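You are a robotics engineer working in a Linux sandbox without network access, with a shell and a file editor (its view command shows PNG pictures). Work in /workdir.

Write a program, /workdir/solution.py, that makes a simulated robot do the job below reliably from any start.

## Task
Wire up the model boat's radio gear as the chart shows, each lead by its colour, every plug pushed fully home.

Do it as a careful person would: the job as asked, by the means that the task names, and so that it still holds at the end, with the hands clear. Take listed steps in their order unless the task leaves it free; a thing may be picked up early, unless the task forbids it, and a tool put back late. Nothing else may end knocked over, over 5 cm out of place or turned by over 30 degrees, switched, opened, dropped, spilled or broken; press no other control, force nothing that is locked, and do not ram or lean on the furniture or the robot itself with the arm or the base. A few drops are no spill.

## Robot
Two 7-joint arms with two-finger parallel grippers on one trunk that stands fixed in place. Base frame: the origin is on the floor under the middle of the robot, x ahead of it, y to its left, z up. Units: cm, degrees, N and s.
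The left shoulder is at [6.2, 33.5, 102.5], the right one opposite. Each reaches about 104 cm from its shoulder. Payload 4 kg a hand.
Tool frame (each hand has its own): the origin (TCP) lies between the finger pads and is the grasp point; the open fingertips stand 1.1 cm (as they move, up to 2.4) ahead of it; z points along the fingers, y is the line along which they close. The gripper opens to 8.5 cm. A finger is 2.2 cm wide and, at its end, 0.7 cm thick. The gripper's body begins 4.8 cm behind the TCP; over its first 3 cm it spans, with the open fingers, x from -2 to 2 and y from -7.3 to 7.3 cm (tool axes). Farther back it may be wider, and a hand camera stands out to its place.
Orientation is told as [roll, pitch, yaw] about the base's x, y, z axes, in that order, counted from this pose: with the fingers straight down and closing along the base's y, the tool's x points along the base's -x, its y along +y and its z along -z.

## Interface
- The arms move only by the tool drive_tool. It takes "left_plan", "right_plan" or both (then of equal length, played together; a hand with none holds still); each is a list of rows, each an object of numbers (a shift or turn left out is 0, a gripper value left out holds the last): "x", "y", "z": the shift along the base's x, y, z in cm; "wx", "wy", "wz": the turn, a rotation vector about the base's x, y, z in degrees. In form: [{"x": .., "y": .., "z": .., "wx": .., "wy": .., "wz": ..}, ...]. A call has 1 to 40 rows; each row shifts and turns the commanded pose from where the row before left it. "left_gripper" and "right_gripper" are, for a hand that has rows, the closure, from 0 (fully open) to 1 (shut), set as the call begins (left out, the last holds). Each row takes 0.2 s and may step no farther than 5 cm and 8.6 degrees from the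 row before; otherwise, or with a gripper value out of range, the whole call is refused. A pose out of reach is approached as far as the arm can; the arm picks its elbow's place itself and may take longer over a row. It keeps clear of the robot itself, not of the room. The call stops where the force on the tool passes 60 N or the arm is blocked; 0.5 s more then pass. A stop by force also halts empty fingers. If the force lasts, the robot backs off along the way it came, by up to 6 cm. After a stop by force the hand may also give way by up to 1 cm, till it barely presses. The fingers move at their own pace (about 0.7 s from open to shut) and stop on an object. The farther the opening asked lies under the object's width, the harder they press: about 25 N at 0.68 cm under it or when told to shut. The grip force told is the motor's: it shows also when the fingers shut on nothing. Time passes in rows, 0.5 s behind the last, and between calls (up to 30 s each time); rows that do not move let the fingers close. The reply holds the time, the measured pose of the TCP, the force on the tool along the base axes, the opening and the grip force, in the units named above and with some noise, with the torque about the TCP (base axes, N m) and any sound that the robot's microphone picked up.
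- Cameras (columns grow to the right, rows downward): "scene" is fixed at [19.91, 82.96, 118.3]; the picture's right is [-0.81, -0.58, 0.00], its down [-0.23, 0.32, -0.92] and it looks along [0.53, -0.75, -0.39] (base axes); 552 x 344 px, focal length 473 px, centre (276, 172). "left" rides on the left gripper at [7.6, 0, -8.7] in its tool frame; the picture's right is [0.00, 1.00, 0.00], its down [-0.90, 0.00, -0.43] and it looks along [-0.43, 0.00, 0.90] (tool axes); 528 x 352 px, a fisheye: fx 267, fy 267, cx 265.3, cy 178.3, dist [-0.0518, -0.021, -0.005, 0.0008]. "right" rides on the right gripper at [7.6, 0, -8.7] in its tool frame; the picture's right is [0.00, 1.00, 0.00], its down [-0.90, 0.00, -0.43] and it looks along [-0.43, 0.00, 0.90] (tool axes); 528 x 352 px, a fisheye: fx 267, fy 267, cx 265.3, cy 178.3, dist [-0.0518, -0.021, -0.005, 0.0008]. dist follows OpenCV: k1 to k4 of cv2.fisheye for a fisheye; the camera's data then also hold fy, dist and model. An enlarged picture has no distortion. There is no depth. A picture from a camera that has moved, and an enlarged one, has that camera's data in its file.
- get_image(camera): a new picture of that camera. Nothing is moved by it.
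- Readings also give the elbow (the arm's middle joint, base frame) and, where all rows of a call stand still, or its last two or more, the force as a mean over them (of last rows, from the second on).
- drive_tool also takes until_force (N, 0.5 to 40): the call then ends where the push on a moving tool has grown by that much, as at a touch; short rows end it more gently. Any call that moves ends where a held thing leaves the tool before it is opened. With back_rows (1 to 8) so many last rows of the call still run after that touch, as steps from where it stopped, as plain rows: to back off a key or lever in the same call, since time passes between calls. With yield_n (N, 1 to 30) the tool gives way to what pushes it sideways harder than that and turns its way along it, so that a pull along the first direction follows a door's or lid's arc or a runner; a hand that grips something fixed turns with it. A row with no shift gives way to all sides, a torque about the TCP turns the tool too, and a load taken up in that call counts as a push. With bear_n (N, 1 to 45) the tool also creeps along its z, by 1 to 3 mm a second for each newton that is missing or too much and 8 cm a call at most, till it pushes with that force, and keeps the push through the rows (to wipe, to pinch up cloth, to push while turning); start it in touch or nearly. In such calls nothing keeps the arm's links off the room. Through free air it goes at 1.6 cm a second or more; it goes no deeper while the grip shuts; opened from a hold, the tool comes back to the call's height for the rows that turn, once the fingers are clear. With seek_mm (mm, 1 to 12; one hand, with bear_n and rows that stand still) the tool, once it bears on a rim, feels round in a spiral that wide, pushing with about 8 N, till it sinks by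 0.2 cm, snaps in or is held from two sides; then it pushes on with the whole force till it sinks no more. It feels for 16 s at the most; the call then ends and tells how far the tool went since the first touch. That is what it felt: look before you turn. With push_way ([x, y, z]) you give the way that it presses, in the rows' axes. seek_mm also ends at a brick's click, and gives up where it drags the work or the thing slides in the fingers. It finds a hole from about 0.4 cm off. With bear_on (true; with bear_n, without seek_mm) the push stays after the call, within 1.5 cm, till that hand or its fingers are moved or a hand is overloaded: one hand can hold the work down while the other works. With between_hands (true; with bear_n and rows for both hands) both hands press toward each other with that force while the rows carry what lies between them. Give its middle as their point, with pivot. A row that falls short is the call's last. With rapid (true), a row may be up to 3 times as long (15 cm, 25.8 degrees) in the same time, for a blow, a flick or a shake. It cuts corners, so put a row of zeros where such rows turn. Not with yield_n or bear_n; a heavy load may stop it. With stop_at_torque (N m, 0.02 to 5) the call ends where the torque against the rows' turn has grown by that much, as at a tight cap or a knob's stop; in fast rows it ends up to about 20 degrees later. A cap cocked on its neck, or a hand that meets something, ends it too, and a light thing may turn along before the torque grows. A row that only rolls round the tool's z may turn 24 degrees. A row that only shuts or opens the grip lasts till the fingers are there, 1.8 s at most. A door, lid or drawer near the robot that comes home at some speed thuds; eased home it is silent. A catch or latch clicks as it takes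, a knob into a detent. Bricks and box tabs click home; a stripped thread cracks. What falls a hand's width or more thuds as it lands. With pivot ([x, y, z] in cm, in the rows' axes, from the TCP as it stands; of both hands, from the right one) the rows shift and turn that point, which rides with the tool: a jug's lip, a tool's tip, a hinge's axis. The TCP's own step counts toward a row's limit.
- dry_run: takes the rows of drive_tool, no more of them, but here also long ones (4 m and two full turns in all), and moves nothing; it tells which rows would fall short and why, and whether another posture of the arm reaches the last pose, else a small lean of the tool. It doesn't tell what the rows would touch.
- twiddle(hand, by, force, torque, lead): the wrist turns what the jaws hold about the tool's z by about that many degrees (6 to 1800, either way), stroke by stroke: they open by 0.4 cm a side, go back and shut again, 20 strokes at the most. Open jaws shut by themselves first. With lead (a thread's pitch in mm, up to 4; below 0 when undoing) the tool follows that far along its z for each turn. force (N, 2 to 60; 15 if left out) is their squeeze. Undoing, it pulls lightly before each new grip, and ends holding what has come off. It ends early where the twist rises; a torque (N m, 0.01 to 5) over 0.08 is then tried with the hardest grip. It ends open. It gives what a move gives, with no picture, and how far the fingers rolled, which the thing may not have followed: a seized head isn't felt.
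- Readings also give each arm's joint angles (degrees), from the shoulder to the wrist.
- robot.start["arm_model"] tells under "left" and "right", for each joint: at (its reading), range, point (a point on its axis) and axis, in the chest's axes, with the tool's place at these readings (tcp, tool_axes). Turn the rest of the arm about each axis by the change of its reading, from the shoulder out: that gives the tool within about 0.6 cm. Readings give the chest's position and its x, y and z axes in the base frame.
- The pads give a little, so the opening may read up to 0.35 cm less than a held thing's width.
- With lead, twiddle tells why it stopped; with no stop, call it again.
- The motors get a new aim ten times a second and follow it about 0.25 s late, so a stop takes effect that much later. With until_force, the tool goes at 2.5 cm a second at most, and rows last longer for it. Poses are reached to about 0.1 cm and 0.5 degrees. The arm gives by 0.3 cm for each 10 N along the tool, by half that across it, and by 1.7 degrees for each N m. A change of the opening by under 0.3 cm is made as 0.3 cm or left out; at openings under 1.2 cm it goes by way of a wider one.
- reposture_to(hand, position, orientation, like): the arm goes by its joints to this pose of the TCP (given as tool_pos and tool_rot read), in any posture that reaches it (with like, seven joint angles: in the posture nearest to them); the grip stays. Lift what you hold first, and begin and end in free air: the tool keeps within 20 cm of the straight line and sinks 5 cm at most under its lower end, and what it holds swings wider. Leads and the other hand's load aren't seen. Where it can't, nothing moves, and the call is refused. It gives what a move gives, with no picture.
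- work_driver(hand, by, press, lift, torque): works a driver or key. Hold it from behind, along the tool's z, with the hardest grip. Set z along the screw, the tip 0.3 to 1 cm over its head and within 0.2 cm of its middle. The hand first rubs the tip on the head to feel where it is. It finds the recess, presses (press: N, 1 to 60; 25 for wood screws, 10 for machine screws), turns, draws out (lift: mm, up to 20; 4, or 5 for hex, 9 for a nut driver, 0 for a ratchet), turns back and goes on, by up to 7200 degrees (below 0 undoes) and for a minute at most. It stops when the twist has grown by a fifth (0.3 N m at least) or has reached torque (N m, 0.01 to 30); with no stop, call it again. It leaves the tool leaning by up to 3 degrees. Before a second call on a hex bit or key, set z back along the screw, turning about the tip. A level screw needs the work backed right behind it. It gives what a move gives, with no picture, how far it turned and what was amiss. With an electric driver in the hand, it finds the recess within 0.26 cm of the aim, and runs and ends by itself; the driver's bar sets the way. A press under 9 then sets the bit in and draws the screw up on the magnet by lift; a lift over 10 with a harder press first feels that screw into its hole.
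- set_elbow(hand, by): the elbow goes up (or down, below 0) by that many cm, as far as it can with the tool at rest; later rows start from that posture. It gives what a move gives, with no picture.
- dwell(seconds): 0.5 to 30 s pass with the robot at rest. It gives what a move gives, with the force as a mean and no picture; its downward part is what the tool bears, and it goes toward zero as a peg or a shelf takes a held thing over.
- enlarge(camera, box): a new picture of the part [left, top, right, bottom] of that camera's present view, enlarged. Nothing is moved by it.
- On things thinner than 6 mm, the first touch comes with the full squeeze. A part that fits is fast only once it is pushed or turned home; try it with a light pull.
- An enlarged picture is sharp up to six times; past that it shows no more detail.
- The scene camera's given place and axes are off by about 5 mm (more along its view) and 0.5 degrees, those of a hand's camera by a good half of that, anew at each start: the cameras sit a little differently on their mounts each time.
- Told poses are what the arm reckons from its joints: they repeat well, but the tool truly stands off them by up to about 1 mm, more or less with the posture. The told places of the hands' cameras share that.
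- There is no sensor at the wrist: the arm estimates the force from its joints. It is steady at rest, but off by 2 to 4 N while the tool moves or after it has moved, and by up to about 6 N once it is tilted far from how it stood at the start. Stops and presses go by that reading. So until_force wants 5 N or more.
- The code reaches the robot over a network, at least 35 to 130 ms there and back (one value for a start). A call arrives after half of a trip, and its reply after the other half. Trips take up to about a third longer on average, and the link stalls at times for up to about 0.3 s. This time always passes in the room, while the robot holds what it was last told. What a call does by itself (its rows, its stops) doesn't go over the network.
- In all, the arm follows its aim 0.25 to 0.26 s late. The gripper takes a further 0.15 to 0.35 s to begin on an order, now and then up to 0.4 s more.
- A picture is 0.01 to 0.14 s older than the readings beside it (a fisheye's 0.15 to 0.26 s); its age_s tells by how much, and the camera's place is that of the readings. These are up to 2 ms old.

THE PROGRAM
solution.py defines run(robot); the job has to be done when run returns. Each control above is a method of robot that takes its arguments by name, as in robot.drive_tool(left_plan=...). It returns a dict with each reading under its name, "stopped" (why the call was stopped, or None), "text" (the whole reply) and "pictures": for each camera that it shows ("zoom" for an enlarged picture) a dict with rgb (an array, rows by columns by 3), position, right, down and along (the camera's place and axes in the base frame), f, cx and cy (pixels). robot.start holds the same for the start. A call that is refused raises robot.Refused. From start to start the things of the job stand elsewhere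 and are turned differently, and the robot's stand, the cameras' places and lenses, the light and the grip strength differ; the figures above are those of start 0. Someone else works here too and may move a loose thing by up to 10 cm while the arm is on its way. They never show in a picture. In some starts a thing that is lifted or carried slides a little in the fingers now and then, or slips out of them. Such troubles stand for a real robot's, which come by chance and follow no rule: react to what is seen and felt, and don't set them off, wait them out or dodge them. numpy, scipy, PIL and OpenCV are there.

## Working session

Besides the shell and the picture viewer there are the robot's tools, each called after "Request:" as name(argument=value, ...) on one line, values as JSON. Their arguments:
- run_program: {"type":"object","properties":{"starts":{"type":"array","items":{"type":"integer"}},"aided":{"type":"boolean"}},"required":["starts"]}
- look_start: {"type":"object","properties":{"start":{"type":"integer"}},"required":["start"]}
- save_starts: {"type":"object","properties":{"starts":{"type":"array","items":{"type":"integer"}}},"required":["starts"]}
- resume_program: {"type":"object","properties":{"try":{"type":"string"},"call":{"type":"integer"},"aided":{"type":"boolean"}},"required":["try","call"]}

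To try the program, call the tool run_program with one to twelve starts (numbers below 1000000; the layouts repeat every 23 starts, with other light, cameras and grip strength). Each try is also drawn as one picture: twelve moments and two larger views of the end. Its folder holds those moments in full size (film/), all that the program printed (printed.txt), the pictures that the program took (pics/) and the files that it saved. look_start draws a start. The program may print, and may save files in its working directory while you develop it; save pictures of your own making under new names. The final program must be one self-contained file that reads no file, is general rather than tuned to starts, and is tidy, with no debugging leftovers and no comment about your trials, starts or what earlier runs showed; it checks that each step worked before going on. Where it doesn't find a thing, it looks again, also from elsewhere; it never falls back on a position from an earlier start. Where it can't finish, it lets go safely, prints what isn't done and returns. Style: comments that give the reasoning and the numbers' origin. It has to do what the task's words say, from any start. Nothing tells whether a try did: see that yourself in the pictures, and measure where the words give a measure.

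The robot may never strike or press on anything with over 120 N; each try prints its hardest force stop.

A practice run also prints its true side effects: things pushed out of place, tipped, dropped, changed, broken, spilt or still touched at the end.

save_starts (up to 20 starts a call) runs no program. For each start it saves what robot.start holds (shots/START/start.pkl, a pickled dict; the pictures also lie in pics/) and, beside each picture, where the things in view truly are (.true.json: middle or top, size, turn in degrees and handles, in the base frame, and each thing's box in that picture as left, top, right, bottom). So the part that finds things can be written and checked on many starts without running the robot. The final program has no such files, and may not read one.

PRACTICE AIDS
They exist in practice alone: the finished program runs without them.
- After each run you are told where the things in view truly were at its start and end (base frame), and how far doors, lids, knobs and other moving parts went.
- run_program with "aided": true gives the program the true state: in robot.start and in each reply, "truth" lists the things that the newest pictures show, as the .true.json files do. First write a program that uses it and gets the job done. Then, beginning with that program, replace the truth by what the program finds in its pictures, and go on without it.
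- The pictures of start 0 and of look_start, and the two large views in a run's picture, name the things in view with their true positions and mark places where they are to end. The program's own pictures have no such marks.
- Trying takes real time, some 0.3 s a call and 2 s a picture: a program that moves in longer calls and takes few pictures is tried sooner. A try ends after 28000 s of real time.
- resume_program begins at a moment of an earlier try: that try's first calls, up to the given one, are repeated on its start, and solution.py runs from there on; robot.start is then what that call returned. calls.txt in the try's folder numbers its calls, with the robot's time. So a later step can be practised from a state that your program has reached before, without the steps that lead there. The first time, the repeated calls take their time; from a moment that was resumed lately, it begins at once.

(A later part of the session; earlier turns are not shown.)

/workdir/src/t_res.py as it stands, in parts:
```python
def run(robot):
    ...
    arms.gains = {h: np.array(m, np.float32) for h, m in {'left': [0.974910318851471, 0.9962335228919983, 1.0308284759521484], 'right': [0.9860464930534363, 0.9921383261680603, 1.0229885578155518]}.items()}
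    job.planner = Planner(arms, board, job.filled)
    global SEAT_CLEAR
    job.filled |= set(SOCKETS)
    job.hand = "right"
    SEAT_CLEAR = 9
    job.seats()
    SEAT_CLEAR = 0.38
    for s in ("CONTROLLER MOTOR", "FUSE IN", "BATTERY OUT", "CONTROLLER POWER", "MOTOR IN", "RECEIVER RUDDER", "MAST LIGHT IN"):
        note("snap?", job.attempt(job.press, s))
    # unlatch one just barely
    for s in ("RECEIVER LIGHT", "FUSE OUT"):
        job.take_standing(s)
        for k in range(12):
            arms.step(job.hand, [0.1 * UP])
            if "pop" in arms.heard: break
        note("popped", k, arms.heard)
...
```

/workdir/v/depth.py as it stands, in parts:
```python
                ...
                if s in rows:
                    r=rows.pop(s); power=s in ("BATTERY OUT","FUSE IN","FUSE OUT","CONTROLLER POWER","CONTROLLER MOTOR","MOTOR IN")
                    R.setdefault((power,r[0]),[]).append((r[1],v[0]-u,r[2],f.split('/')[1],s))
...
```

Request:
run_program(starts=[62,63,64,65,66,67,68,69,70,71,72,73])

```text
start 62: the program ran to its end; ended at 1503 s after 839 calls; force stops 0; side effects: none; picture: runs/030_start62/film.png
truly, at the start (base frame, cm): red lead middle [81.2, 22.3, 74.2]; red plug middle [72.0, 22.7, 74.6], turned -79.0 degrees; red plug middle [73.2, 17.4, 74.6], turned -72.0 degrees; orange lead middle [83.8, 31.7, 74.2]; orange plug middle [74.6, 33.0, 74.6], turned -81.0 degrees; orange plug middle [75.5, 27.5, 74.6], turned -81.0 degrees; blue lead middle [82.2, 13.4, 74.2]; blue plug middle [72.7, 13.0, 74.6], turned -73.0 degrees; blue plug middle [74.8, 7.9, 74.6], turned -68.0 degrees; yellow lead middle [88.0, -13.0, 74.3]; yellow plug middle [81.8, -5.6, 74.6], turned -92.0 degrees; yellow plug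 middle [81.6, -11.1, 74.6], turned -92.0 degrees; green lead middle [81.4, -24.8, 74.2]; green plug middle [71.9, -25.0, 74.6], turned -72.0 degrees; green plug middle [73.6, -30.2, 74.6], turned -72.0 degrees; white lead middle [82.1, -3.3, 74.2]
truly, at the end (base frame, cm): red lead middle [64.2, 34.1, 81.8]; red plug middle [60.8, 27.8, 79.1], turned -83.0 degrees; red plug middle [60.8, 35.2, 79.5], turned -56.0 degrees; orange lead middle [62.6, 24.2, 81.4]; orange plug middle [60.8, 17.2, 79.1], turned -107.0 degrees; orange plug middle [60.8, 23.4, 79.1], turned -39.0 degrees; blue lead middle [65.7, 7.6, 82.2]; blue plug middle [60.8, 12.8, 79.1], turned -109.0 degrees; blue plug middle [60.8, 1.0, 79.5], turned -59.0 degrees; yellow lead middle [64.9, -0.8, 81.9]; yellow plug middle [60.8, 8.4, 78.9], turned -95.0 degrees; yellow plug middle [60.8, -6.4, 78.7], turned -100.0 degrees; green lead middle [64.0, -14.9, 80.5]; green plug middle [60.8, -22.6, 79.3], turned -82.0 degrees; green plug middle [60.8, -10.8, 78.7], turned -25.0 degrees; white lead middle [65.0, -22.8, 83.2]
True 12 1462

start 63: the program ran to its end; ended at 1390 s after 799 calls; force stops 0; side effects: none; picture: runs/030_start63/film.png
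truly, at the start (base frame, cm): red lead middle [83.1, 32.8, 74.4]; red plug middle [73.8, 32.9, 74.6], turned -73.0 degrees; red plug middle [75.3, 27.6, 74.6], turned -74.0 degrees; orange lead middle [80.2, 38.5, 74.2]; orange plug middle [72.7, 44.1, 74.6], turned -110.0 degrees; orange plug middle [70.9, 38.9, 74.6], turned -110.0 degrees; blue lead middle [81.7, 14.0, 74.2]; blue plug middle [73.5, 18.4, 74.6], turned -101.0 degrees; blue plug middle [72.4, 12.9, 74.6], turned -101.0 degrees; yellow lead middle [87.5, -7.9, 74.2]; yellow plug middle [79.7, -4.6, 74.6], turned -97.0 degrees; yellow plug middle [79.0, -10.1, 74.6], turned -97.0 degrees; green lead middle [86.5, -18.8, 74.2]; green plug middle [76.9, -19.6, 74.6], turned -69.0 degrees; green plug middle [78.9, -24.7, 74.6], turned -69.0 degrees; white lead middle [80.7, 1.9, 74.2]
truly, at the end (base frame, cm): red lead middle [65.9, 41.4, 81.8]; red plug middle [60.8, 45.2, 79.5], turned -86.0 degrees; red plug middle [60.8, 37.8, 79.1], turned -61.0 degrees; orange lead middle [65.2, 32.9, 82.7]; orange plug middle [60.8, 33.4, 79.1], turned -65.0 degrees; orange plug middle [60.7, 27.2, 79.1], turned -30.0 degrees; blue lead middle [65.7, 17.8, 81.5]; blue plug middle [60.8, 22.8, 79.1], turned -94.0 degrees; blue plug middle [60.8, 11.0, 79.5], turned -44.0 degrees; yellow lead middle [64.2, 12.8, 82.2]; yellow plug middle [60.8, 3.6, 78.7], turned -79.0 degrees; yellow plug middle [60.8, 18.4, 78.9], turned -57.0 degrees; green lead middle [64.2, -5.3, 80.5]; green plug middle [60.8, -12.6, 79.3], turned -73.0 degrees; green plug middle [60.8, -0.8, 78.7], turned -20.0 degrees; white lead middle [64.0, -14.4, 80.9]
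True 12 1341

start 64: the program ran to its end; ended at 1536 s after 903 calls; force stops 0; side effects: none; picture: runs/030_start64/film.png
truly, at the start (base frame, cm): red lead middle [81.4, 25.8, 74.3]; red plug middle [75.7, 33.0, 74.6], turned -125.0 degrees; red plug middle [72.3, 28.7, 74.7], turned -123.0 degrees; orange lead middle [80.5, 40.8, 74.2]; orange plug middle [72.3, 45.2, 74.6], turned -101.0 degrees; orange plug middle [71.2, 39.8, 74.6], turned -101.0 degrees; blue lead middle [80.5, 23.2, 74.3]; blue plug middle [71.0, 22.3, 74.7], turned -67.0 degrees; blue plug middle [73.4, 17.4, 74.7], turned -70.0 degrees; yellow lead middle [81.7, -9.1, 74.2]; yellow plug middle [72.2, -8.4, 74.6], turned -78.0 degrees; yellow plug middle [73.4, -13.8, 74.6], turned -78.0 degrees; green lead middle [90.5, -18.6, 74.2]; green plug middle [81.2, -16.3, 74.6], turned -87.0 degrees; green plug middle [81.4, -21.8, 74.6], turned -87.0 degrees; white lead middle [82.0, 5.3, 74.2]
truly, at the end (base frame, cm): red lead middle [65.4, 40.3, 81.6]; red plug middle [60.8, 45.2, 79.5], turned -117.0 degrees; red plug middle [60.8, 37.8, 79.1], turned -7.0 degrees; orange lead middle [64.0, 27.2, 82.1]; orange plug middle [60.8, 27.2, 79.1], turned -131.0 degrees; orange plug middle [60.8, 33.4, 79.1], turned -81.0 degrees; blue lead middle [60.6, 14.2, 81.4]; blue plug middle [60.8, 11.0, 79.5], turned -110.0 degrees; blue plug middle [60.7, 22.7, 79.2], turned -82.0 degrees; yellow lead middle [60.9, 13.9, 80.9]; yellow plug middle [60.8, 3.6, 78.7], turned -67.0 degrees; yellow plug middle [60.8, 18.4, 79.1], turned -20.0 degrees; green lead middle [63.8, -4.5, 80.3]; green plug middle [60.8, -12.6, 79.3], turned -75.0 degrees; green plug middle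 [60.8, -0.8, 78.7], turned -29.0 degrees; white lead middle [57.5, -12.9, 82.8]
setback: the left hand did not get there (stopped in row 16 (left hand): the held thing left the tool; the commanded pose is now the measured one)
True 12 1508

start 65: the program ran to its end; ended at 1646 s after 864 calls; force stops 0; side effects: none; picture: runs/030_start65/film.png
truly, at the start (base frame, cm): red lead middle [81.9, 22.7, 74.4]; red plug middle [72.6, 22.4, 74.6], turned -71.0 degrees; red plug middle [74.2, 17.2, 74.6], turned -73.0 degrees; orange lead middle [80.5, 27.3, 74.2]; orange plug middle [75.4, 34.9, 74.6], turned -127.0 degrees; orange plug middle [71.6, 30.8, 74.6], turned -128.0 degrees; blue lead middle [82.3, 5.2, 74.2]; blue plug middle [74.8, 10.8, 74.6], turned -109.0 degrees; blue plug middle [72.9, 5.6, 74.6], turned -110.0 degrees; yellow lead middle [84.1, -20.3, 74.2]; yellow plug middle [76.1, -15.0, 74.6], turned -107.0 degrees; yellow plug middle [74.5, -20.3, 74.6], turned -107.0 degrees; green lead middle [92.9, -28.0, 74.2]; green plug middle [83.5, -26.1, 74.6], turned -60.0 degrees; green plug middle [86.3, -30.9, 74.6], turned -60.0 degrees; white lead middle [85.3, -3.7, 74.2]
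truly, at the end (base frame, cm): red lead middle [64.0, 34.4, 81.7]; red plug middle [60.8, 27.8, 79.1], turned -72.0 degrees; red plug middle [60.8, 35.2, 79.5], turned -53.0 degrees; orange lead middle [63.8, 17.0, 83.4]; orange plug middle [60.8, 17.2, 79.1], turned -146.0 degrees; orange plug middle [60.8, 23.4, 79.1], turned -85.0 degrees; blue lead middle [65.9, 7.8, 82.4]; blue plug middle [60.8, 12.8, 79.1], turned -83.0 degrees; blue plug middle [60.8, 1.0, 79.5], turned -58.0 degrees; yellow lead middle [57.4, 4.6, 81.0]; yellow plug middle [60.8, 8.4, 78.9], turned 134.0 degrees; yellow plug middle [60.8, -6.4, 78.7], turned -84.0 degrees; green lead middle [63.3, -16.2, 80.1]; green plug middle [60.8, -10.8, 78.7], turned 131.0 degrees; green plug middle [60.8, -22.6, 79.3], turned -100.0 degrees; white lead middle [62.8, -25.6, 81.3]
setback: there is no room to turn the plug in the fingers
setback: there is no room to turn the plug in the fingers
True 12 1517

start 66: the program ran to its end; ended at 1338 s after 750 calls; force stops 0; side effects: none; picture: runs/030_start66/film.png
truly, at the start (base frame, cm): red lead middle [84.6, 21.0, 74.2]; red plug middle [75.6, 23.4, 74.6], turned -88.0 degrees; red plug middle [75.8, 17.9, 74.6], turned -88.0 degrees; orange lead middle [88.7, 35.9, 74.2]; orange plug middle [79.3, 35.5, 74.6], turned -70.0 degrees; orange plug middle [81.2, 30.3, 74.6], turned -71.0 degrees; blue lead middle [80.9, 8.1, 74.2]; blue plug middle [71.6, 9.2, 74.6], turned -80.0 degrees; blue plug middle [72.6, 3.8, 74.6], turned -80.0 degrees; yellow lead middle [80.9, -10.3, 74.2]; yellow plug middle [71.9, -13.6, 74.6], turned -53.0 degrees; yellow plug middle [75.3, -18.0, 74.6], turned -53.0 degrees; green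 lead middle [86.4, -31.8, 74.2]; green plug middle [76.8, -31.7, 74.6], turned -74.0 degrees; green plug middle [78.4, -37.0, 74.6], turned -74.0 degrees; white lead middle [86.7, -3.9, 74.8]
truly, at the end (base frame, cm): red lead middle [63.3, 34.9, 81.4]; red plug middle [60.8, 27.8, 79.1], turned -72.0 degrees; red plug middle [60.8, 35.1, 79.5], turned -57.0 degrees; orange lead middle [57.7, 17.0, 82.4]; orange plug middle [60.8, 23.4, 79.1], turned -70.0 degrees; orange plug middle [60.8, 17.2, 79.1], turned 41.0 degrees; blue lead middle [64.6, 5.8, 80.2]; blue plug middle [60.8, 12.8, 79.1], turned -96.0 degrees; blue plug middle [60.8, 1.0, 79.5], turned 34.0 degrees; yellow lead middle [61.3, 3.6, 81.1]; yellow plug middle [60.8, -6.4, 78.7], turned -68.0 degrees; yellow plug middle [60.8, 8.4, 78.9], turned -15.0 degrees; green lead middle [64.0, -14.8, 80.4]; green plug middle [60.8, -22.6, 79.3], turned -87.0 degrees; green plug middle [60.8, -10.8, 78.7], turned -25.0 degrees; white lead middle [65.1, -23.0, 82.3]
setback: there is no room to turn the plug in the fingers
setback: there is no room to turn the plug in the fingers
setback: the white plug cannot be reached
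True 12 1309

start 67: the program ran to its end; ended at 1519 s after 845 calls; force stops 0; side effects: none; picture: runs/030_start67/film.png
truly, at the start (base frame, cm): red lead middle [81.5, 32.7, 74.2]; red plug middle [72.2, 32.3, 74.6], turned -70.0 degrees; red plug middle [74.0, 27.0, 74.6], turned -71.0 degrees; orange lead middle [85.4, 38.9, 74.3]; orange plug middle [77.3, 43.6, 74.6], turned -103.0 degrees; orange plug middle [76.1, 38.2, 74.7], turned -104.0 degrees; blue lead middle [81.6, 20.0, 74.2]; blue plug middle [72.3, 20.8, 74.6], turned -78.0 degrees; blue plug middle [73.4, 15.4, 74.6], turned -78.0 degrees; yellow lead middle [86.5, -15.6, 74.2]; yellow plug middle [78.6, -10.3, 74.6], turned -108.0 degrees; yellow plug middle [76.9, -15.5, 74.6], turned -106.0 degrees; green lead middle [87.4, -22.6, 74.4]; green plug middle [77.8, -22.6, 74.6], turned -74.0 degrees; green plug middle [79.4, -27.9, 74.6], turned -73.0 degrees; white lead middle [83.9, 8.7, 74.2]
truly, at the end (base frame, cm): red lead middle [64.4, 38.8, 81.6]; red plug middle [60.8, 32.8, 79.1], turned -111.0 degrees; red plug middle [60.8, 40.2, 79.5], turned -52.0 degrees; orange lead middle [63.7, 22.0, 81.7]; orange plug middle [60.8, 22.2, 79.1], turned -143.0 degrees; orange plug middle [60.8, 28.4, 79.1], turned -77.0 degrees; blue lead middle [65.0, 10.6, 80.9]; blue plug middle [60.8, 17.8, 79.1], turned -89.0 degrees; blue plug middle [60.8, 6.0, 79.5], turned 106.0 degrees; yellow lead middle [57.1, 9.4, 80.7]; yellow plug middle [60.8, 13.4, 78.9], turned 143.0 degrees; yellow plug middle [60.8, -1.4, 78.7], turned -85.0 degrees; green lead middle [64.2, -10.2, 80.5]; green plug middle [60.8, -17.6, 79.3], turned -77.0 degrees; green plug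 middle [60.8, -5.8, 78.7], turned -6.0 degrees; white lead middle [57.6, -20.6, 81.4]
setback: there is no room to turn the plug in the fingers
setback: there is no room to turn the plug in the fingers
True 12 1468

start 68: the program ran to its end; ended at 1292 s after 720 calls; force stops 0; side effects: none; picture: runs/030_start68/film.png
truly, at the start (base frame, cm): red lead middle [81.9, 15.9, 74.3]; red plug middle [76.1, 23.2, 74.7], turned -124.0 degrees; red plug middle [72.9, 18.7, 74.7], turned -125.0 degrees; orange lead middle [87.0, 32.6, 74.2]; orange plug middle [80.1, 39.0, 74.6], turned -116.0 degrees; orange plug middle [77.7, 34.0, 74.6], turned -116.0 degrees; blue lead middle [82.5, 11.9, 74.3]; blue plug middle [73.4, 9.1, 74.6], turned -57.0 degrees; blue plug middle [76.7, 4.6, 74.6], turned -57.0 degrees; yellow lead middle [88.8, -18.0, 75.6]; yellow plug middle [81.8, -11.4, 74.6], turned -108.0 degrees; yellow plug middle [80.0, -16.7, 74.6], turned -109.0 degrees; green lead middle [84.2, -33.9, 74.2]; green plug middle [76.6, -28.1, 74.6], turned -111.0 degrees; green plug middle [74.7, -33.3, 74.6], turned -111.0 degrees; white lead middle [82.4, -10.6, 74.2]
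truly, at the end (base frame, cm): red lead middle [63.3, 34.9, 81.6]; red plug middle [60.8, 27.8, 79.1], turned -102.0 degrees; red plug middle [60.8, 35.2, 79.5], turned -68.0 degrees; orange lead middle [63.2, 16.6, 81.7]; orange plug middle [60.8, 17.2, 79.1], turned -143.0 degrees; orange plug middle [60.8, 23.4, 79.1], turned -87.0 degrees; blue lead middle [65.9, 7.3, 81.1]; blue plug middle [60.8, 12.8, 79.1], turned -97.0 degrees; blue plug middle [60.8, 1.0, 79.5], turned -68.0 degrees; yellow lead middle [63.7, 1.6, 81.4]; yellow plug middle [60.8, -6.4, 78.7], turned 61.0 degrees; yellow plug middle [60.8, 8.4, 78.9], turned 73.0 degrees; green lead middle [61.5, -17.2, 87.3]; green plug middle [60.8, -22.6, 79.3], turned 124.0 degrees; green plug middle [60.8, -10.8, 78.7], turned -85.0 degrees; white lead middle [65.1, -22.8, 82.3]
setback: something is in the fingers' way
True 12 1237

start 69: the program ran to its end; ended at 1207 s after 706 calls; force stops 0; side effects: none; picture: runs/030_start69/film.png
truly, at the start (base frame, cm): red lead middle [84.5, 35.9, 74.2]; red plug middle [75.3, 37.2, 74.6], turned -81.0 degrees; red plug middle [76.2, 31.7, 74.6], turned -81.0 degrees; orange lead middle [81.6, 45.1, 74.2]; orange plug middle [72.5, 47.4, 74.6], turned -87.0 degrees; orange plug middle [72.8, 41.8, 74.6], turned -87.0 degrees; blue lead middle [85.1, 23.4, 74.2]; blue plug middle [76.0, 26.9, 74.6], turned -75.0 degrees; blue plug middle [77.4, 21.6, 74.6], turned -75.0 degrees; yellow lead middle [87.5, -5.6, 74.2]; yellow plug middle [79.5, -2.0, 74.6], turned -63.0 degrees; yellow plug middle [82.0, -6.9, 74.6], turned -63.0 degrees; green lead middle [82.8, -16.4, 74.2]; green plug middle [73.2, -16.1, 74.6],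 turned -75.0 degrees; green plug middle [74.7, -21.4, 74.6], turned -75.0 degrees; white lead middle [84.9, 12.0, 74.2]
truly, at the end (base frame, cm): red lead middle [66.2, 42.0, 83.2]; red plug middle [60.8, 45.2, 79.5], turned -88.0 degrees; red plug middle [60.8, 37.8, 79.1], turned -64.0 degrees; orange lead middle [64.7, 28.5, 82.2]; orange plug middle [60.8, 27.2, 79.1], turned -124.0 degrees; orange plug middle [60.8, 33.4, 79.1], turned -71.0 degrees; blue lead middle [64.4, 14.4, 81.4]; blue plug middle [60.8, 22.8, 79.1], turned -129.0 degrees; blue plug middle [60.8, 11.0, 79.5], turned -112.0 degrees; yellow lead middle [60.5, 13.5, 80.6]; yellow plug middle [60.8, 3.6, 78.7], turned -66.0 degrees; yellow plug middle [60.8, 18.4, 78.9], turned 126.0 degrees; green lead middle [64.0, -5.0, 80.4]; green plug middle [60.8, -12.6, 79.3], turned -68.0 degrees; green plug middle [60.8, -0.8, 78.7], turned -16.0 degrees; white lead middle [64.0, -14.4, 81.0]
True 12 1210

start 70: the program ran to its end; ended at 1368 s after 773 calls; force stops 0; side effects: none; picture: runs/030_start70/film.png
truly, at the start (base frame, cm): red lead middle [86.1, 18.4, 74.2]; red plug middle [79.5, 20.8, 74.6], turned -118.0 degrees; red plug middle [76.9, 15.9, 74.6], turned -118.0 degrees; orange lead middle [82.5, 40.0, 74.2]; orange plug middle [73.3, 38.0, 74.6], turned -61.0 degrees; orange plug middle [76.0, 33.2, 74.6], turned -61.0 degrees; blue lead middle [81.5, 7.2, 74.2]; blue plug middle [73.0, 11.1, 74.6], turned -98.0 degrees; blue plug middle [72.2, 5.7, 74.6], turned -98.0 degrees; yellow lead middle [88.0, -17.6, 74.2]; yellow plug middle [82.0, -13.2, 74.6], turned -115.0 degrees; yellow plug middle [79.6, -18.2, 74.6], turned -115.0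 degrees; green lead middle [81.4, -29.1, 74.2]; green plug middle [72.3, -32.0, 74.6], turned -55.0 degrees; green plug middle [75.4, -36.6, 74.6], turned -55.0 degrees; white lead middle [86.9, -2.9, 74.2]
truly, at the end (base frame, cm): red lead middle [63.2, 33.3, 81.4]; red plug middle [60.8, 35.2, 79.5], turned 118.0 degrees; red plug middle [60.8, 27.8, 79.1], turned -86.0 degrees; orange lead middle [57.8, 17.2, 81.3]; orange plug middle [60.8, 23.4, 79.1], turned -69.0 degrees; orange plug middle [60.8, 17.2, 79.1], turned 28.0 degrees; blue lead middle [63.7, 9.4, 80.6]; blue plug middle [60.8, 12.8, 79.1], turned -111.0 degrees; blue plug middle [60.7, 1.1, 79.6], turned -65.0 degrees; yellow lead middle [56.7, 3.1, 83.2]; yellow plug middle [60.8, 8.4, 79.0], turned 122.0 degrees; yellow plug middle [60.8, -6.4, 78.7], turned -86.0 degrees; green lead middle [63.9, -14.7, 80.4]; green plug middle [60.8, -22.6, 79.3], turned -90.0 degrees; green plug middle [60.8, -10.8, 78.7], turned -19.0 degrees; white lead middle [65.1, -23.1, 82.3]
setback: there is no room to turn the plug in the fingers
True 12 1332

start 71: the program ran to its end; ended at 1411 s after 777 calls; force stops 0; side effects: none; picture: runs/030_start71/film.png
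truly, at the start (base frame, cm): red lead middle [86.1, 14.7, 74.2]; red plug middle [76.9, 13.1, 74.6], turned -63.0 degrees; red plug middle [79.4, 8.2, 74.6], turned -63.0 degrees; orange lead middle [81.0, 22.2, 74.2]; orange plug middle [72.1, 25.3, 74.6], turned -92.0 degrees; orange plug middle [72.0, 19.7, 74.6], turned -92.0 degrees; blue lead middle [80.4, -6.0, 74.2]; blue plug middle [73.2, 0.0, 74.6], turned -113.0 degrees; blue plug middle [71.0, -5.2, 74.6], turned -113.0 degrees; yellow lead middle [91.3, -31.7, 75.3]; yellow plug middle [85.4, -23.9, 74.6], turned -118.0 degrees; yellow plug middle [82.9, -28.7, 74.6], turned -118.0 degrees; green lead middle [81.5, -34.7, 74.2]; green plug middle [72.7, -31.0, 74.6], turned -96.0 degrees; green plug middle [72.2, -36.6, 74.6], turned -96.0 degrees; white lead middle [84.8, -10.0, 74.3]
truly, at the end (base frame, cm): red lead middle [63.6, 24.8, 81.5]; red plug middle [60.8, 17.8, 79.1], turned -93.0 degrees; red plug middle [60.8, 25.2, 79.5], turned -31.0 degrees; orange lead middle [63.0, 6.4, 81.9]; orange plug middle [60.8, 7.2, 79.1], turned -152.0 degrees; orange plug middle [60.8, 13.4, 79.1], turned -91.0 degrees; blue lead middle [64.1, -3.9, 79.8]; blue plug middle [60.8, 2.8, 79.1], turned -95.0 degrees; blue plug middle [60.8, -9.0, 79.5], turned 21.0 degrees; yellow lead middle [63.9, -8.3, 80.4]; yellow plug middle [60.8, -1.6, 78.9], turned -156.0 degrees; yellow plug middle [60.8, -16.4, 78.7], turned -94.0 degrees; green lead middle [64.6, -26.8, 80.2]; green plug middle [60.8, -20.8, 78.7], turned 93.0 degrees; green plug middle [60.8, -32.6, 79.3], turned -79.0 degrees; white lead middle [64.7, -32.5, 83.6]
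True 12 1416

start 72: the program ran to its end; ended at 1206 s after 696 calls; force stops 0; side effects: none; picture: runs/030_start72/film.png
truly, at the start (base frame, cm): red lead middle [87.3, 19.4, 74.3]; red plug middle [79.0, 20.9, 74.6], turned -81.0 degrees; red plug middle [79.8, 15.4, 74.6], turned -81.0 degrees; orange lead middle [86.4, 29.2, 74.2]; orange plug middle [80.8, 36.7, 74.6], turned -126.0 degrees; orange plug middle [77.6, 32.2, 74.6], turned -126.0 degrees; blue lead middle [82.3, 5.8, 74.2]; blue plug middle [74.5, 11.0, 74.6], turned -106.0 degrees; blue plug middle [72.9, 5.6, 74.6], turned -106.0 degrees; yellow lead middle [82.2, -12.4, 74.2]; yellow plug middle [72.7, -13.9, 74.6], turned -64.0 degrees; yellow plug middle [75.2, -18.9, 74.6], turned -64.0 degrees; green lead middle [81.4, -25.1, 74.2]; green plug middle [72.0, -23.5, 74.6], turned -83.0 degrees; green plug middle [72.7, -29.0, 74.6], turned -83.0 degrees; white lead middle [81.3, -2.8, 74.2]
truly, at the end (base frame, cm): red lead middle [63.0, 34.1, 83.1]; red plug middle [60.8, 27.8, 79.1], turned -74.0 degrees; red plug middle [60.8, 35.2, 79.5], turned -85.0 degrees; orange lead middle [63.9, 17.0, 82.7]; orange plug middle [60.9, 17.2, 79.2], turned -145.0 degrees; orange plug middle [60.8, 23.4, 79.1], turned -87.0 degrees; blue lead middle [63.9, 9.4, 80.1]; blue plug middle [60.8, 12.8, 79.1], turned -97.0 degrees; blue plug middle [60.8, 1.0, 79.5], turned -54.0 degrees; yellow lead middle [62.3, 3.6, 80.7]; yellow plug middle [60.8, -6.4, 78.7], turned -80.0 degrees; yellow plug middle [60.8, 8.4, 78.9], turned -15.0 degrees; green lead middle [64.0, -14.8, 80.3]; green plug middle [60.8, -22.6, 79.3], turned -85.0 degrees; green plug middle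 [60.8, -10.8, 78.7], turned -27.0 degrees; white lead middle [65.0, -23.1, 82.9]
True 12 1170

start 73: the program ran to its end; ended at 1687 s after 957 calls; force stops 0; side effects: none; picture: runs/030_start73/film.png
truly, at the start (base frame, cm): red lead middle [86.4, 25.2, 74.2]; red plug middle [78.3, 25.3, 74.6], turned -86.0 degrees; red plug middle [78.7, 19.8, 74.6], turned -86.0 degrees; orange lead middle [81.0, 35.9, 74.2]; orange plug middle [74.7, 42.8, 74.6], turned -120.0 degrees; orange plug middle [71.9, 37.9, 74.6], turned -120.0 degrees; blue lead middle [86.3, 13.5, 74.2]; blue plug middle [78.3, 16.0, 74.6], turned -97.0 degrees; blue plug middle [77.7, 10.6, 74.6], turned -97.0 degrees; yellow lead middle [80.7, -15.2, 74.2]; yellow plug middle [72.5, -10.3, 74.6], turned -104.0 degrees; yellow plug middle [71.1, -15.6, 74.6], turned -105.0 degrees; green lead middle [90.6, -21.5, 74.2]; green plug middle [81.1, -22.5, 74.6], turned -67.0 degrees; green plug middle [83.3, -27.6, 74.6], turned -67.0 degrees; white lead middle [81.1, -0.2, 74.2]
truly, at the end (base frame, cm): red lead middle [62.2, 40.2, 82.0]; red plug middle [60.8, 32.8, 79.1], turned -105.0 degrees; red plug middle [60.8, 40.2, 79.5], turned -44.0 degrees; orange lead middle [64.3, 22.5, 82.0]; orange plug middle [60.8, 22.2, 79.1], turned -129.0 degrees; orange plug middle [60.8, 28.4, 79.1], turned -79.0 degrees; blue lead middle [63.0, 13.8, 80.2]; blue plug middle [60.8, 17.8, 79.1], turned -138.0 degrees; blue plug middle [60.8, 6.0, 79.5], turned -110.0 degrees; yellow lead middle [61.5, 8.9, 80.9]; yellow plug middle [60.8, -1.4, 78.7], turned -67.0 degrees; yellow plug middle [60.8, 13.4, 79.1], turned -2.0 degrees; green lead middle [64.5, -11.5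, 79.9]; green plug middle [60.8, -5.8, 78.7], turned 160.0 degrees; green plug middle [60.8, -17.6, 79.3], turned -87.0 degrees; white lead middle [65.1, -18.1, 82.3]
True 12 1567
```

```bash
cd /workdir && python3 v/depth.py 030; for r in 64 70 72 73; do echo == $r; grep -E "CONNECT|push|seats|LAYOUT|PRESS|looks" runs/030_start$r/log.txt | sed -E "s/\[ *[0-9.]+ +[-0-9.]+ +[0-9.]+ +[-0-9.]+ +[-0-9.]+ *\]( -?[0-9]+ \[\])?$//; s/CONTROLLER/C/g; s/RECEIVER/R/g" | cut -c1-230 | tr '\n' ' ' | sed 's/\[[0-9]*\] CONNECT/\n&/g; s/\[[0-9]*\]   seats/\n&/g; s/  */ /g'; echo; done
```

```text
(False, 1) 63 depth -1.51±0.04 lift 0.00±0.03 max 0.07 pitch 90.1±0.3
(False, 3) 2 depth -1.49±0.00 lift 0.10±0.10 max 0.20 pitch 88.8±0.1
     -1.49 0.20 88.7 030_start64 CONTROLLER SIGNAL
     -1.49 0.00 88.9 030_start67 SERVO IN
(False, 4) 10 depth -1.53±0.14 lift 0.10±0.10 max 0.24 pitch 88.9±0.4
     -1.62 0.24 89.5 030_start64 CONTROLLER SIGNAL
     -1.51 0.06 89.4 030_start65 CONTROLLER SIGNAL
     -1.50 0.00 89.2 030_start67 MAST LIGHT IN
     -1.51 0.03 88.4 030_start67 RECEIVER LIGHT
     -1.52 -0.03 88.8 030_start67 RECEIVER RUDDER
     -1.46 0.03 88.7 030_start67 RECEIVER SPEED
     -1.58 0.01 89.3 030_start69 CONTROLLER SIGNAL
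     -1.34 0.21 88.8 030_start70 CONTROLLER SIGNAL
     -1.88 0.24 88.6 030_start73 CONTROLLER SIGNAL
     -1.38 0.21 88.7 030_start73 CONTROLLER SIGNAL
(True, 1) 72 depth -1.06±0.03 lift -0.01±0.03 max 0.06 pitch 90.1±0.3
== 64

[83] CONNECT blue C MOTOR left [119] push {'snap'} [-0.02 0.09 -1.06] 89.8 
[129] CONNECT blue MOTOR IN left [154] push {'snap'} [-0.05 0.14 -1.04] 89.9 
[164] CONNECT white MAST LIGHT IN right [203] push {'snap'} [ 0.16 -0.1 -1.51] 90.2 
[213] CONNECT white R LIGHT right [239] push {'snap'} [ 0.19 0.16 -1.45] 90.0 
[249] CONNECT green SERVO IN right [290] push {'snap'} [ 0.15 0.01 -1.5 ] 90.3 [306] LAYOUT SERVO IN [351] push {'snap'} [ 0.21 0.03 -1.51] 90.1 
[361] CONNECT green R RUDDER right [387] push {'snap'} [ 0.21 0.19 -1.5 ] 90.0 
[405] CONNECT red FUSE IN left 
[447] CONNECT red BATTERY OUT left [475] push {'snap'} [-0. -0.07 -1.07] 89.9 
[497] CONNECT red FUSE IN left [522] push {'snap'} [-0.01 -0.03 -1.04] 90.1 
[559] CONNECT orange FUSE OUT left [585] push {'snap'} [ 0.02 -0.01 -1.06] 90.0 
[595] CONNECT orange C POWER left [621] push {'snap'} [-0.03 0.1 -1.08] 90.0 
[657] CONNECT yellow R SPEED right [696] push {'snap'} [ 0.24 0.18 -1.51] 89.6 
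[706] CONNECT yellow C SIGNAL right [741] push set() [ 0.15 0.13 -1.31] 90.4 [742] push {'snap'} [ 0.17 0.14 -1.39] 92.0 [746] push {'snap'} [ 0.12 0.1 -1.49] 88.7 
[760] seats right {'MAST LIGHT IN': (-0.15, 0.61), 'SERVO IN': (-0.12, 0.47), 'R LIGHT': (-0.09, 0.57), 'R RUDDER': (-0.09, 0.51)} 
[781] seats left {'BATTERY OUT': (0.09, 0.59), 'FUSE IN': (0.06, 0.48), 'FUSE OUT': (0.09, 0.54), 'C POWER': (0.12, 0.61), 'C MOTOR': (0.15, 0.63), 'C SIGNAL': (0.3, 0.62), 'MOTOR IN': (0.09, 0.45), 'R SPEED': (0.15, 0.6)} [787] PRESS C SIGNAL [796] push set() [ 0.01 0.08 -1.1 ] 90.5 
[818] seats left {'BATTERY OUT': (0.09, 0.57), 'FUSE IN': (0.09, 0.49), 'FUSE OUT': (0.09, 0.54), 'C POWER': (0.12, 0.6), 'C MOTOR': (0.12, 0.63), 'C SIGNAL': (0.33, 0.56), 'MOTOR IN': (0.09, 0.45), 'R SPEED': (0.15, 0.58)} 
[831] seats right {'MAST LIGHT IN': (-0.15, 0.61), 'SERVO IN': (-0.12, 0.5), 'R LIGHT': (-0.09, 0.55), 'R RUDDER': (-0.09, 0.51)} [859] push set() [-0.05 0.07 -1.3 ] 90.0 [860] push set() [-0.03 0.04 -1.38] 91.9 [861] push {'snap'} [-0.1 0.07 -1.56] 86.8 [865] push {'snap'} [ 0.1 0.08 -1.62] 89.5 
[887] seats left {'BATTERY OUT': (0.06, 0.58), 'FUSE IN': (0.09, 0.51), 'FUSE OUT': (0.09, 0.55), 'C POWER': (0.09, 0.58), 'C MOTOR': (0.06, 0.72), 'C SIGNAL': (0.33, 0.59), 'MOTOR IN': (0.09, 0.41), 'R SPEED': (0.12, 0.6)} 
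[900] seats right {'MAST LIGHT IN': (-0.15, 0.63), 'SERVO IN': (-0.09, 0.48), 'R LIGHT': (-0.12, 0.53), 'R RUDDER': (-0.06, 0.52)} 
== 70

[82] CONNECT blue C MOTOR left [120] push {'snap'} [ 0. -0.09 -1.07] 90.2 
[130] CONNECT blue MOTOR IN left [157] push {'snap'} [-0.01 -0.01 -1.03] 90.7 
[169] CONNECT yellow R SPEED right [205] push {'snap'} [ 0.25 0.09 -1.51] 89.8 
[215] CONNECT yellow C SIGNAL right [242] push set() [ 0.27 0.06 -1.28] 90.2 [243] push set() [ 0.29 0.07 -1.29] 91.6 [244] push {'snap'} [ 0.23 0.07 -1.32] 87.0 [248] push {'snap'} [ 0.43 0.13 -1.34] 88.8 
[260] CONNECT red FUSE IN left [299] push {'snap'} [ 0.05 -0.14 -1.04] 90.5 
[309] CONNECT red BATTERY OUT left [352] push {'snap'} [ 0.07 -0.21 -1.02] 90.6 
[363] CONNECT green SERVO IN right [389] push {'snap'} [ 0.24 -0.05 -1.5 ] 89.9 
[399] CONNECT green R RUDDER right [425] push {'snap'} [ 0.25 0.11 -1.49] 90.1 
[436] CONNECT orange FUSE OUT left [475] push {'snap'} [ 0. -0.13 -1.05] 90.2 
[485] CONNECT orange C POWER left [511] push {'snap'} [-0.07 -0.03 -1.04] 89.8 
[521] CONNECT white R LIGHT right 
[547] CONNECT white R LIGHT right [584] push {'snap'} [ 0.25 0.1 -1.49] 90.3 
[594] CONNECT white MAST LIGHT IN right [620] push {'snap'} [ 0.14 -0.2 -1.5 ] 89.7 
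[636] seats right {'MAST LIGHT IN': (-0.12, 0.52), 'SERVO IN': (-0.12, 0.49), 'R LIGHT': (-0.09, 0.57), 'R RUDDER': (-0.15, 0.51), 'R SPEED': (-0.09, 0.61)} 
[655] seats left {'BATTERY OUT': (0.09, 0.51), 'FUSE IN': (0.06, 0.45), 'FUSE OUT': (0.09, 0.47), 'C POWER': (0.06, 0.57), 'C MOTOR': (0.09, 0.41), 'C SIGNAL': (0.3, 0.45), 'MOTOR IN': (0.09, 0.57)} [661] PRESS C SIGNAL [670] push set() [ 0.04 -0.03 -1.26] 90.8 
[690] seats left {'BATTERY OUT': (0.12, 0.51), 'FUSE IN': (0.09, 0.44), 'FUSE OUT': (0.06, 0.47), 'C POWER': (0.09, 0.59), 'C MOTOR': (0.12, 0.44), 'C SIGNAL': (0.36, 0.44), 'MOTOR IN': (0.09, 0.58)} 
[705] seats right {'MAST LIGHT IN': (-0.12, 0.53), 'SERVO IN': (-0.15, 0.5), 'R LIGHT': (-0.09, 0.57), 'R RUDDER': (-0.12, 0.52), 'R SPEED': (-0.06, 0.63)} [733] push {'snap'} [ 0. -0.05 -1.5 ] 90.0 [751] looks C MOTOR [[0.09, 0.3], [0.06, 0.46]] 
[755] seats left {'BATTERY OUT': (0.09, 0.52), 'FUSE IN': (0.09, 0.43), 'FUSE OUT': (0.09, 0.48), 'C POWER': (0.09, 0.56), 'C MOTOR': (0.06, 0.46), 'C SIGNAL': (0.12, 0.44), 'MOTOR IN': (0.09, 0.55)} 
[770] seats right {'MAST LIGHT IN': (-0.09, 0.53), 'SERVO IN': (-0.12, 0.51), 'R LIGHT': (-0.09, 0.57), 'R RUDDER': (-0.15, 0.52), 'R SPEED': (-0.03, 0.58)} 
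== 72

[82] CONNECT green SERVO IN right [120] push {'snap'} [ 0.03 0.02 -1.46] 90.0 
[130] CONNECT green R RUDDER right [155] push {'snap'} [-0.01 0.1 -1.52] 90.4 
[193] CONNECT blue C MOTOR left [231] push {'snap'} [-0.06 0.01 -1.07] 90.2 
[241] CONNECT blue MOTOR IN left [268] push {'snap'} [ 0.08 -0.01 -1.06] 90.5 
[278] CONNECT red FUSE IN left [315] push {'snap'} [-0.07 -0.16 -1.06] 90.2 
[325] CONNECT red BATTERY OUT left [351] push {'snap'} [-0.05 -0.25 -1.03] 90.4 
[362] CONNECT yellow R SPEED right [400] push {'snap'} [-0.04 0.09 -1.52] 89.7 
[410] CONNECT yellow C SIGNAL right [435] push set() [-0.11 -0.05 -1.31] 90.0 [436] push set() [-0.06 -0.03 -1.33] 91.6 [437] push set() [-0.15 -0.06 -1.38] 86.9 [456] push {'snap'} [-0.12 -0.05 -1.49] 90.2 
[468] CONNECT orange FUSE OUT left [507] push {'snap'} [-0.04 -0.16 -1.03] 90.1 
[517] CONNECT orange C POWER left [544] push {'snap'} [ 0.09 0.03 -1.07] 90.6 
[582] CONNECT white R LIGHT right [622] push {'snap'} [ 0.05 0.12 -1.49] 89.9 
[632] CONNECT white MAST LIGHT IN right [658] push {'snap'} [ 0.05 -0.08 -1.51] 90.2 
[674] seats right {'MAST LIGHT IN': (-0.09, 0.52), 'SERVO IN': (-0.15, 0.54), 'R LIGHT': (-0.09, 0.58), 'R RUDDER': (-0.12, 0.51), 'R SPEED': (-0.15, 0.61)} 
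[693] seats left {'BATTERY OUT': (0.09, 0.54), 'FUSE IN': (0.06, 0.45), 'FUSE OUT': (0.06, 0.51), 'C POWER': (0.18, 0.54), 'C MOTOR': (0.12, 0.59), 'C SIGNAL': (0.12, 0.65), 'MOTOR IN': (0.18, 0.55)} 
== 73

[57] CONNECT blue MOTOR IN left [95] push {'snap'} [ 0.04 -0.02 -1.03] 90.0 
[105] CONNECT blue C MOTOR left [135] push {'snap'} [ 0.04 0.02 -1.03] 90.2 
[146] CONNECT green SERVO IN right [186] push {'snap'} [ 0.16 -0.02 -1.5 ] 90.3 [202] LAYOUT SERVO IN [246] push {'snap'} [ 0.26 0.01 -1.66] 90.6 
[256] CONNECT green R RUDDER right [282] push {'snap'} [ 0.1 0.11 -1.7 ] 90.5 
[293] CONNECT red FUSE IN left [332] push {'snap'} [ 0.02 -0.14 -1.05] 89.7 
[342] CONNECT red BATTERY OUT left [368] push {'snap'} [-0.06 -0.16 -1.03] 89.9 
[379] CONNECT yellow R SPEED right [415] push {'snap'} [ 0.26 0.14 -1.51] 90.6 [431] LAYOUT R SPEED [481] push {'snap'} [ 0.25 0.2 -1.52] 91.0 
[491] CONNECT yellow C SIGNAL right [517] push set() [ 0.33 0.14 -1.45] 91.0 [518] push set() [ 0.4 0.16 -1.61] 91.5 [519] push {'snap'} [ 0.28 0.09 -1.86] 86.8 [523] push {'snap'} [ 0.45 0.2 -1.88] 88.6 
[560] CONNECT orange FUSE OUT left [586] push {'snap'} [ 0.09 -0.09 -1.04] 89.9 
[596] CONNECT orange C POWER left [623] push {'snap'} [ 0.08 0.06 -1.12] 90.1 
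[659] CONNECT white R LIGHT left [698] push {'snap'} [ 0.13 0.07 -1.48] 89.9 [716] LAYOUT R LIGHT [763] push {'snap'} [ 0.22 0.15 -1.72] 90.6 
[773] CONNECT white MAST LIGHT IN right [800] push {'snap'} [ 0.1 -0.17 -1.5 ] 90.4 
[816] seats right {'MAST LIGHT IN': (-0.18, 0.46), 'SERVO IN': (-0.15, 0.52), 'R LIGHT': (-0.12, 0.54), 'R RUDDER': (-0.18, 0.52), 'R SPEED': (-0.15, 0.58)} 
[835] seats left {'BATTERY OUT': (0.12, 0.57), 'FUSE IN': (0.18, 0.44), 'FUSE OUT': (0.15, 0.52), 'C POWER': (0.15, 0.52), 'C MOTOR': (0.15, 0.61), 'C SIGNAL': (0.39, 0.54), 'MOTOR IN': (0.18, 0.56)} [841] PRESS C SIGNAL [850] push set() [ 0.03 0.02 -1.24] 90.4 
[870] seats left {'BATTERY OUT': (0.12, 0.59), 'FUSE IN': (0.15, 0.44), 'FUSE OUT': (0.15, 0.52), 'C POWER': (0.18, 0.49), 'C MOTOR': (0.15, 0.61), 'C SIGNAL': (0.48, 0.55), 'MOTOR IN': (0.15, 0.55)} 
[885] seats right {'MAST LIGHT IN': (-0.12, 0.49), 'SERVO IN': (-0.15, 0.54), 'R LIGHT': (-0.09, 0.58), 'R RUDDER': (-0.15, 0.59), 'R SPEED': (-0.15, 0.65)} [913] push set() [-0.06 0.02 -1.28] 90.2 [914] push set() [ 0.03 0.01 -1.3 ] 91.9 [915] push {'snap'} [-0.02 0.02 -1.35] 86.9 [919] push {'snap'} [ 0.14 0.02 -1.38] 88.7 
[939] seats left {'BATTERY OUT': (0.12, 0.57), 'FUSE IN': (0.15, 0.47), 'FUSE OUT': (0.18, 0.51), 'C POWER': (0.15, 0.5), 'C MOTOR': (0.18, 0.63), 'C SIGNAL': (0.39, 0.53), 'MOTOR IN': (0.18, 0.54)} 
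[954] seats right {'MAST LIGHT IN': (-0.12, 0.48), 'SERVO IN': (-0.15, 0.54), 'R LIGHT': (-0.15, 0.59), 'R RUDDER': (-0.21, 0.58), 'R SPEED': (-0.15, 0.6)} 
```

```bash
cd /workdir && python3 pv.py 4 300 030_start64 776 774 813 882 030_start73 832 830 867 936 030_start70 652 650 752 030_start62 830
```

```text
(no output)
```

View /workdir/v/a.png

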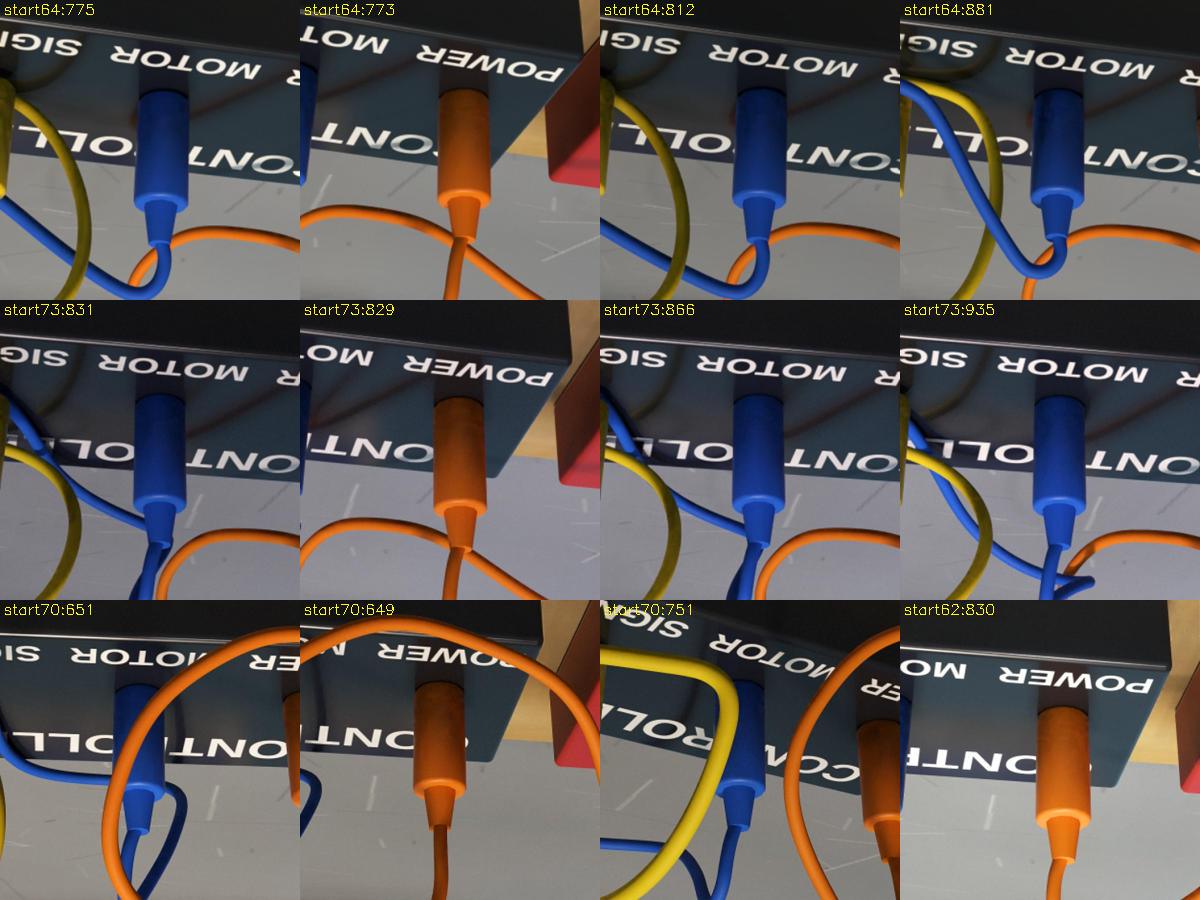

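```bash
cd /workdir && python3 pv.py 4 300 030_start64 777 814 883 736 030_start73 833 868 937 512 030_start70 653 688 753 237
```

```text
(no output)
```

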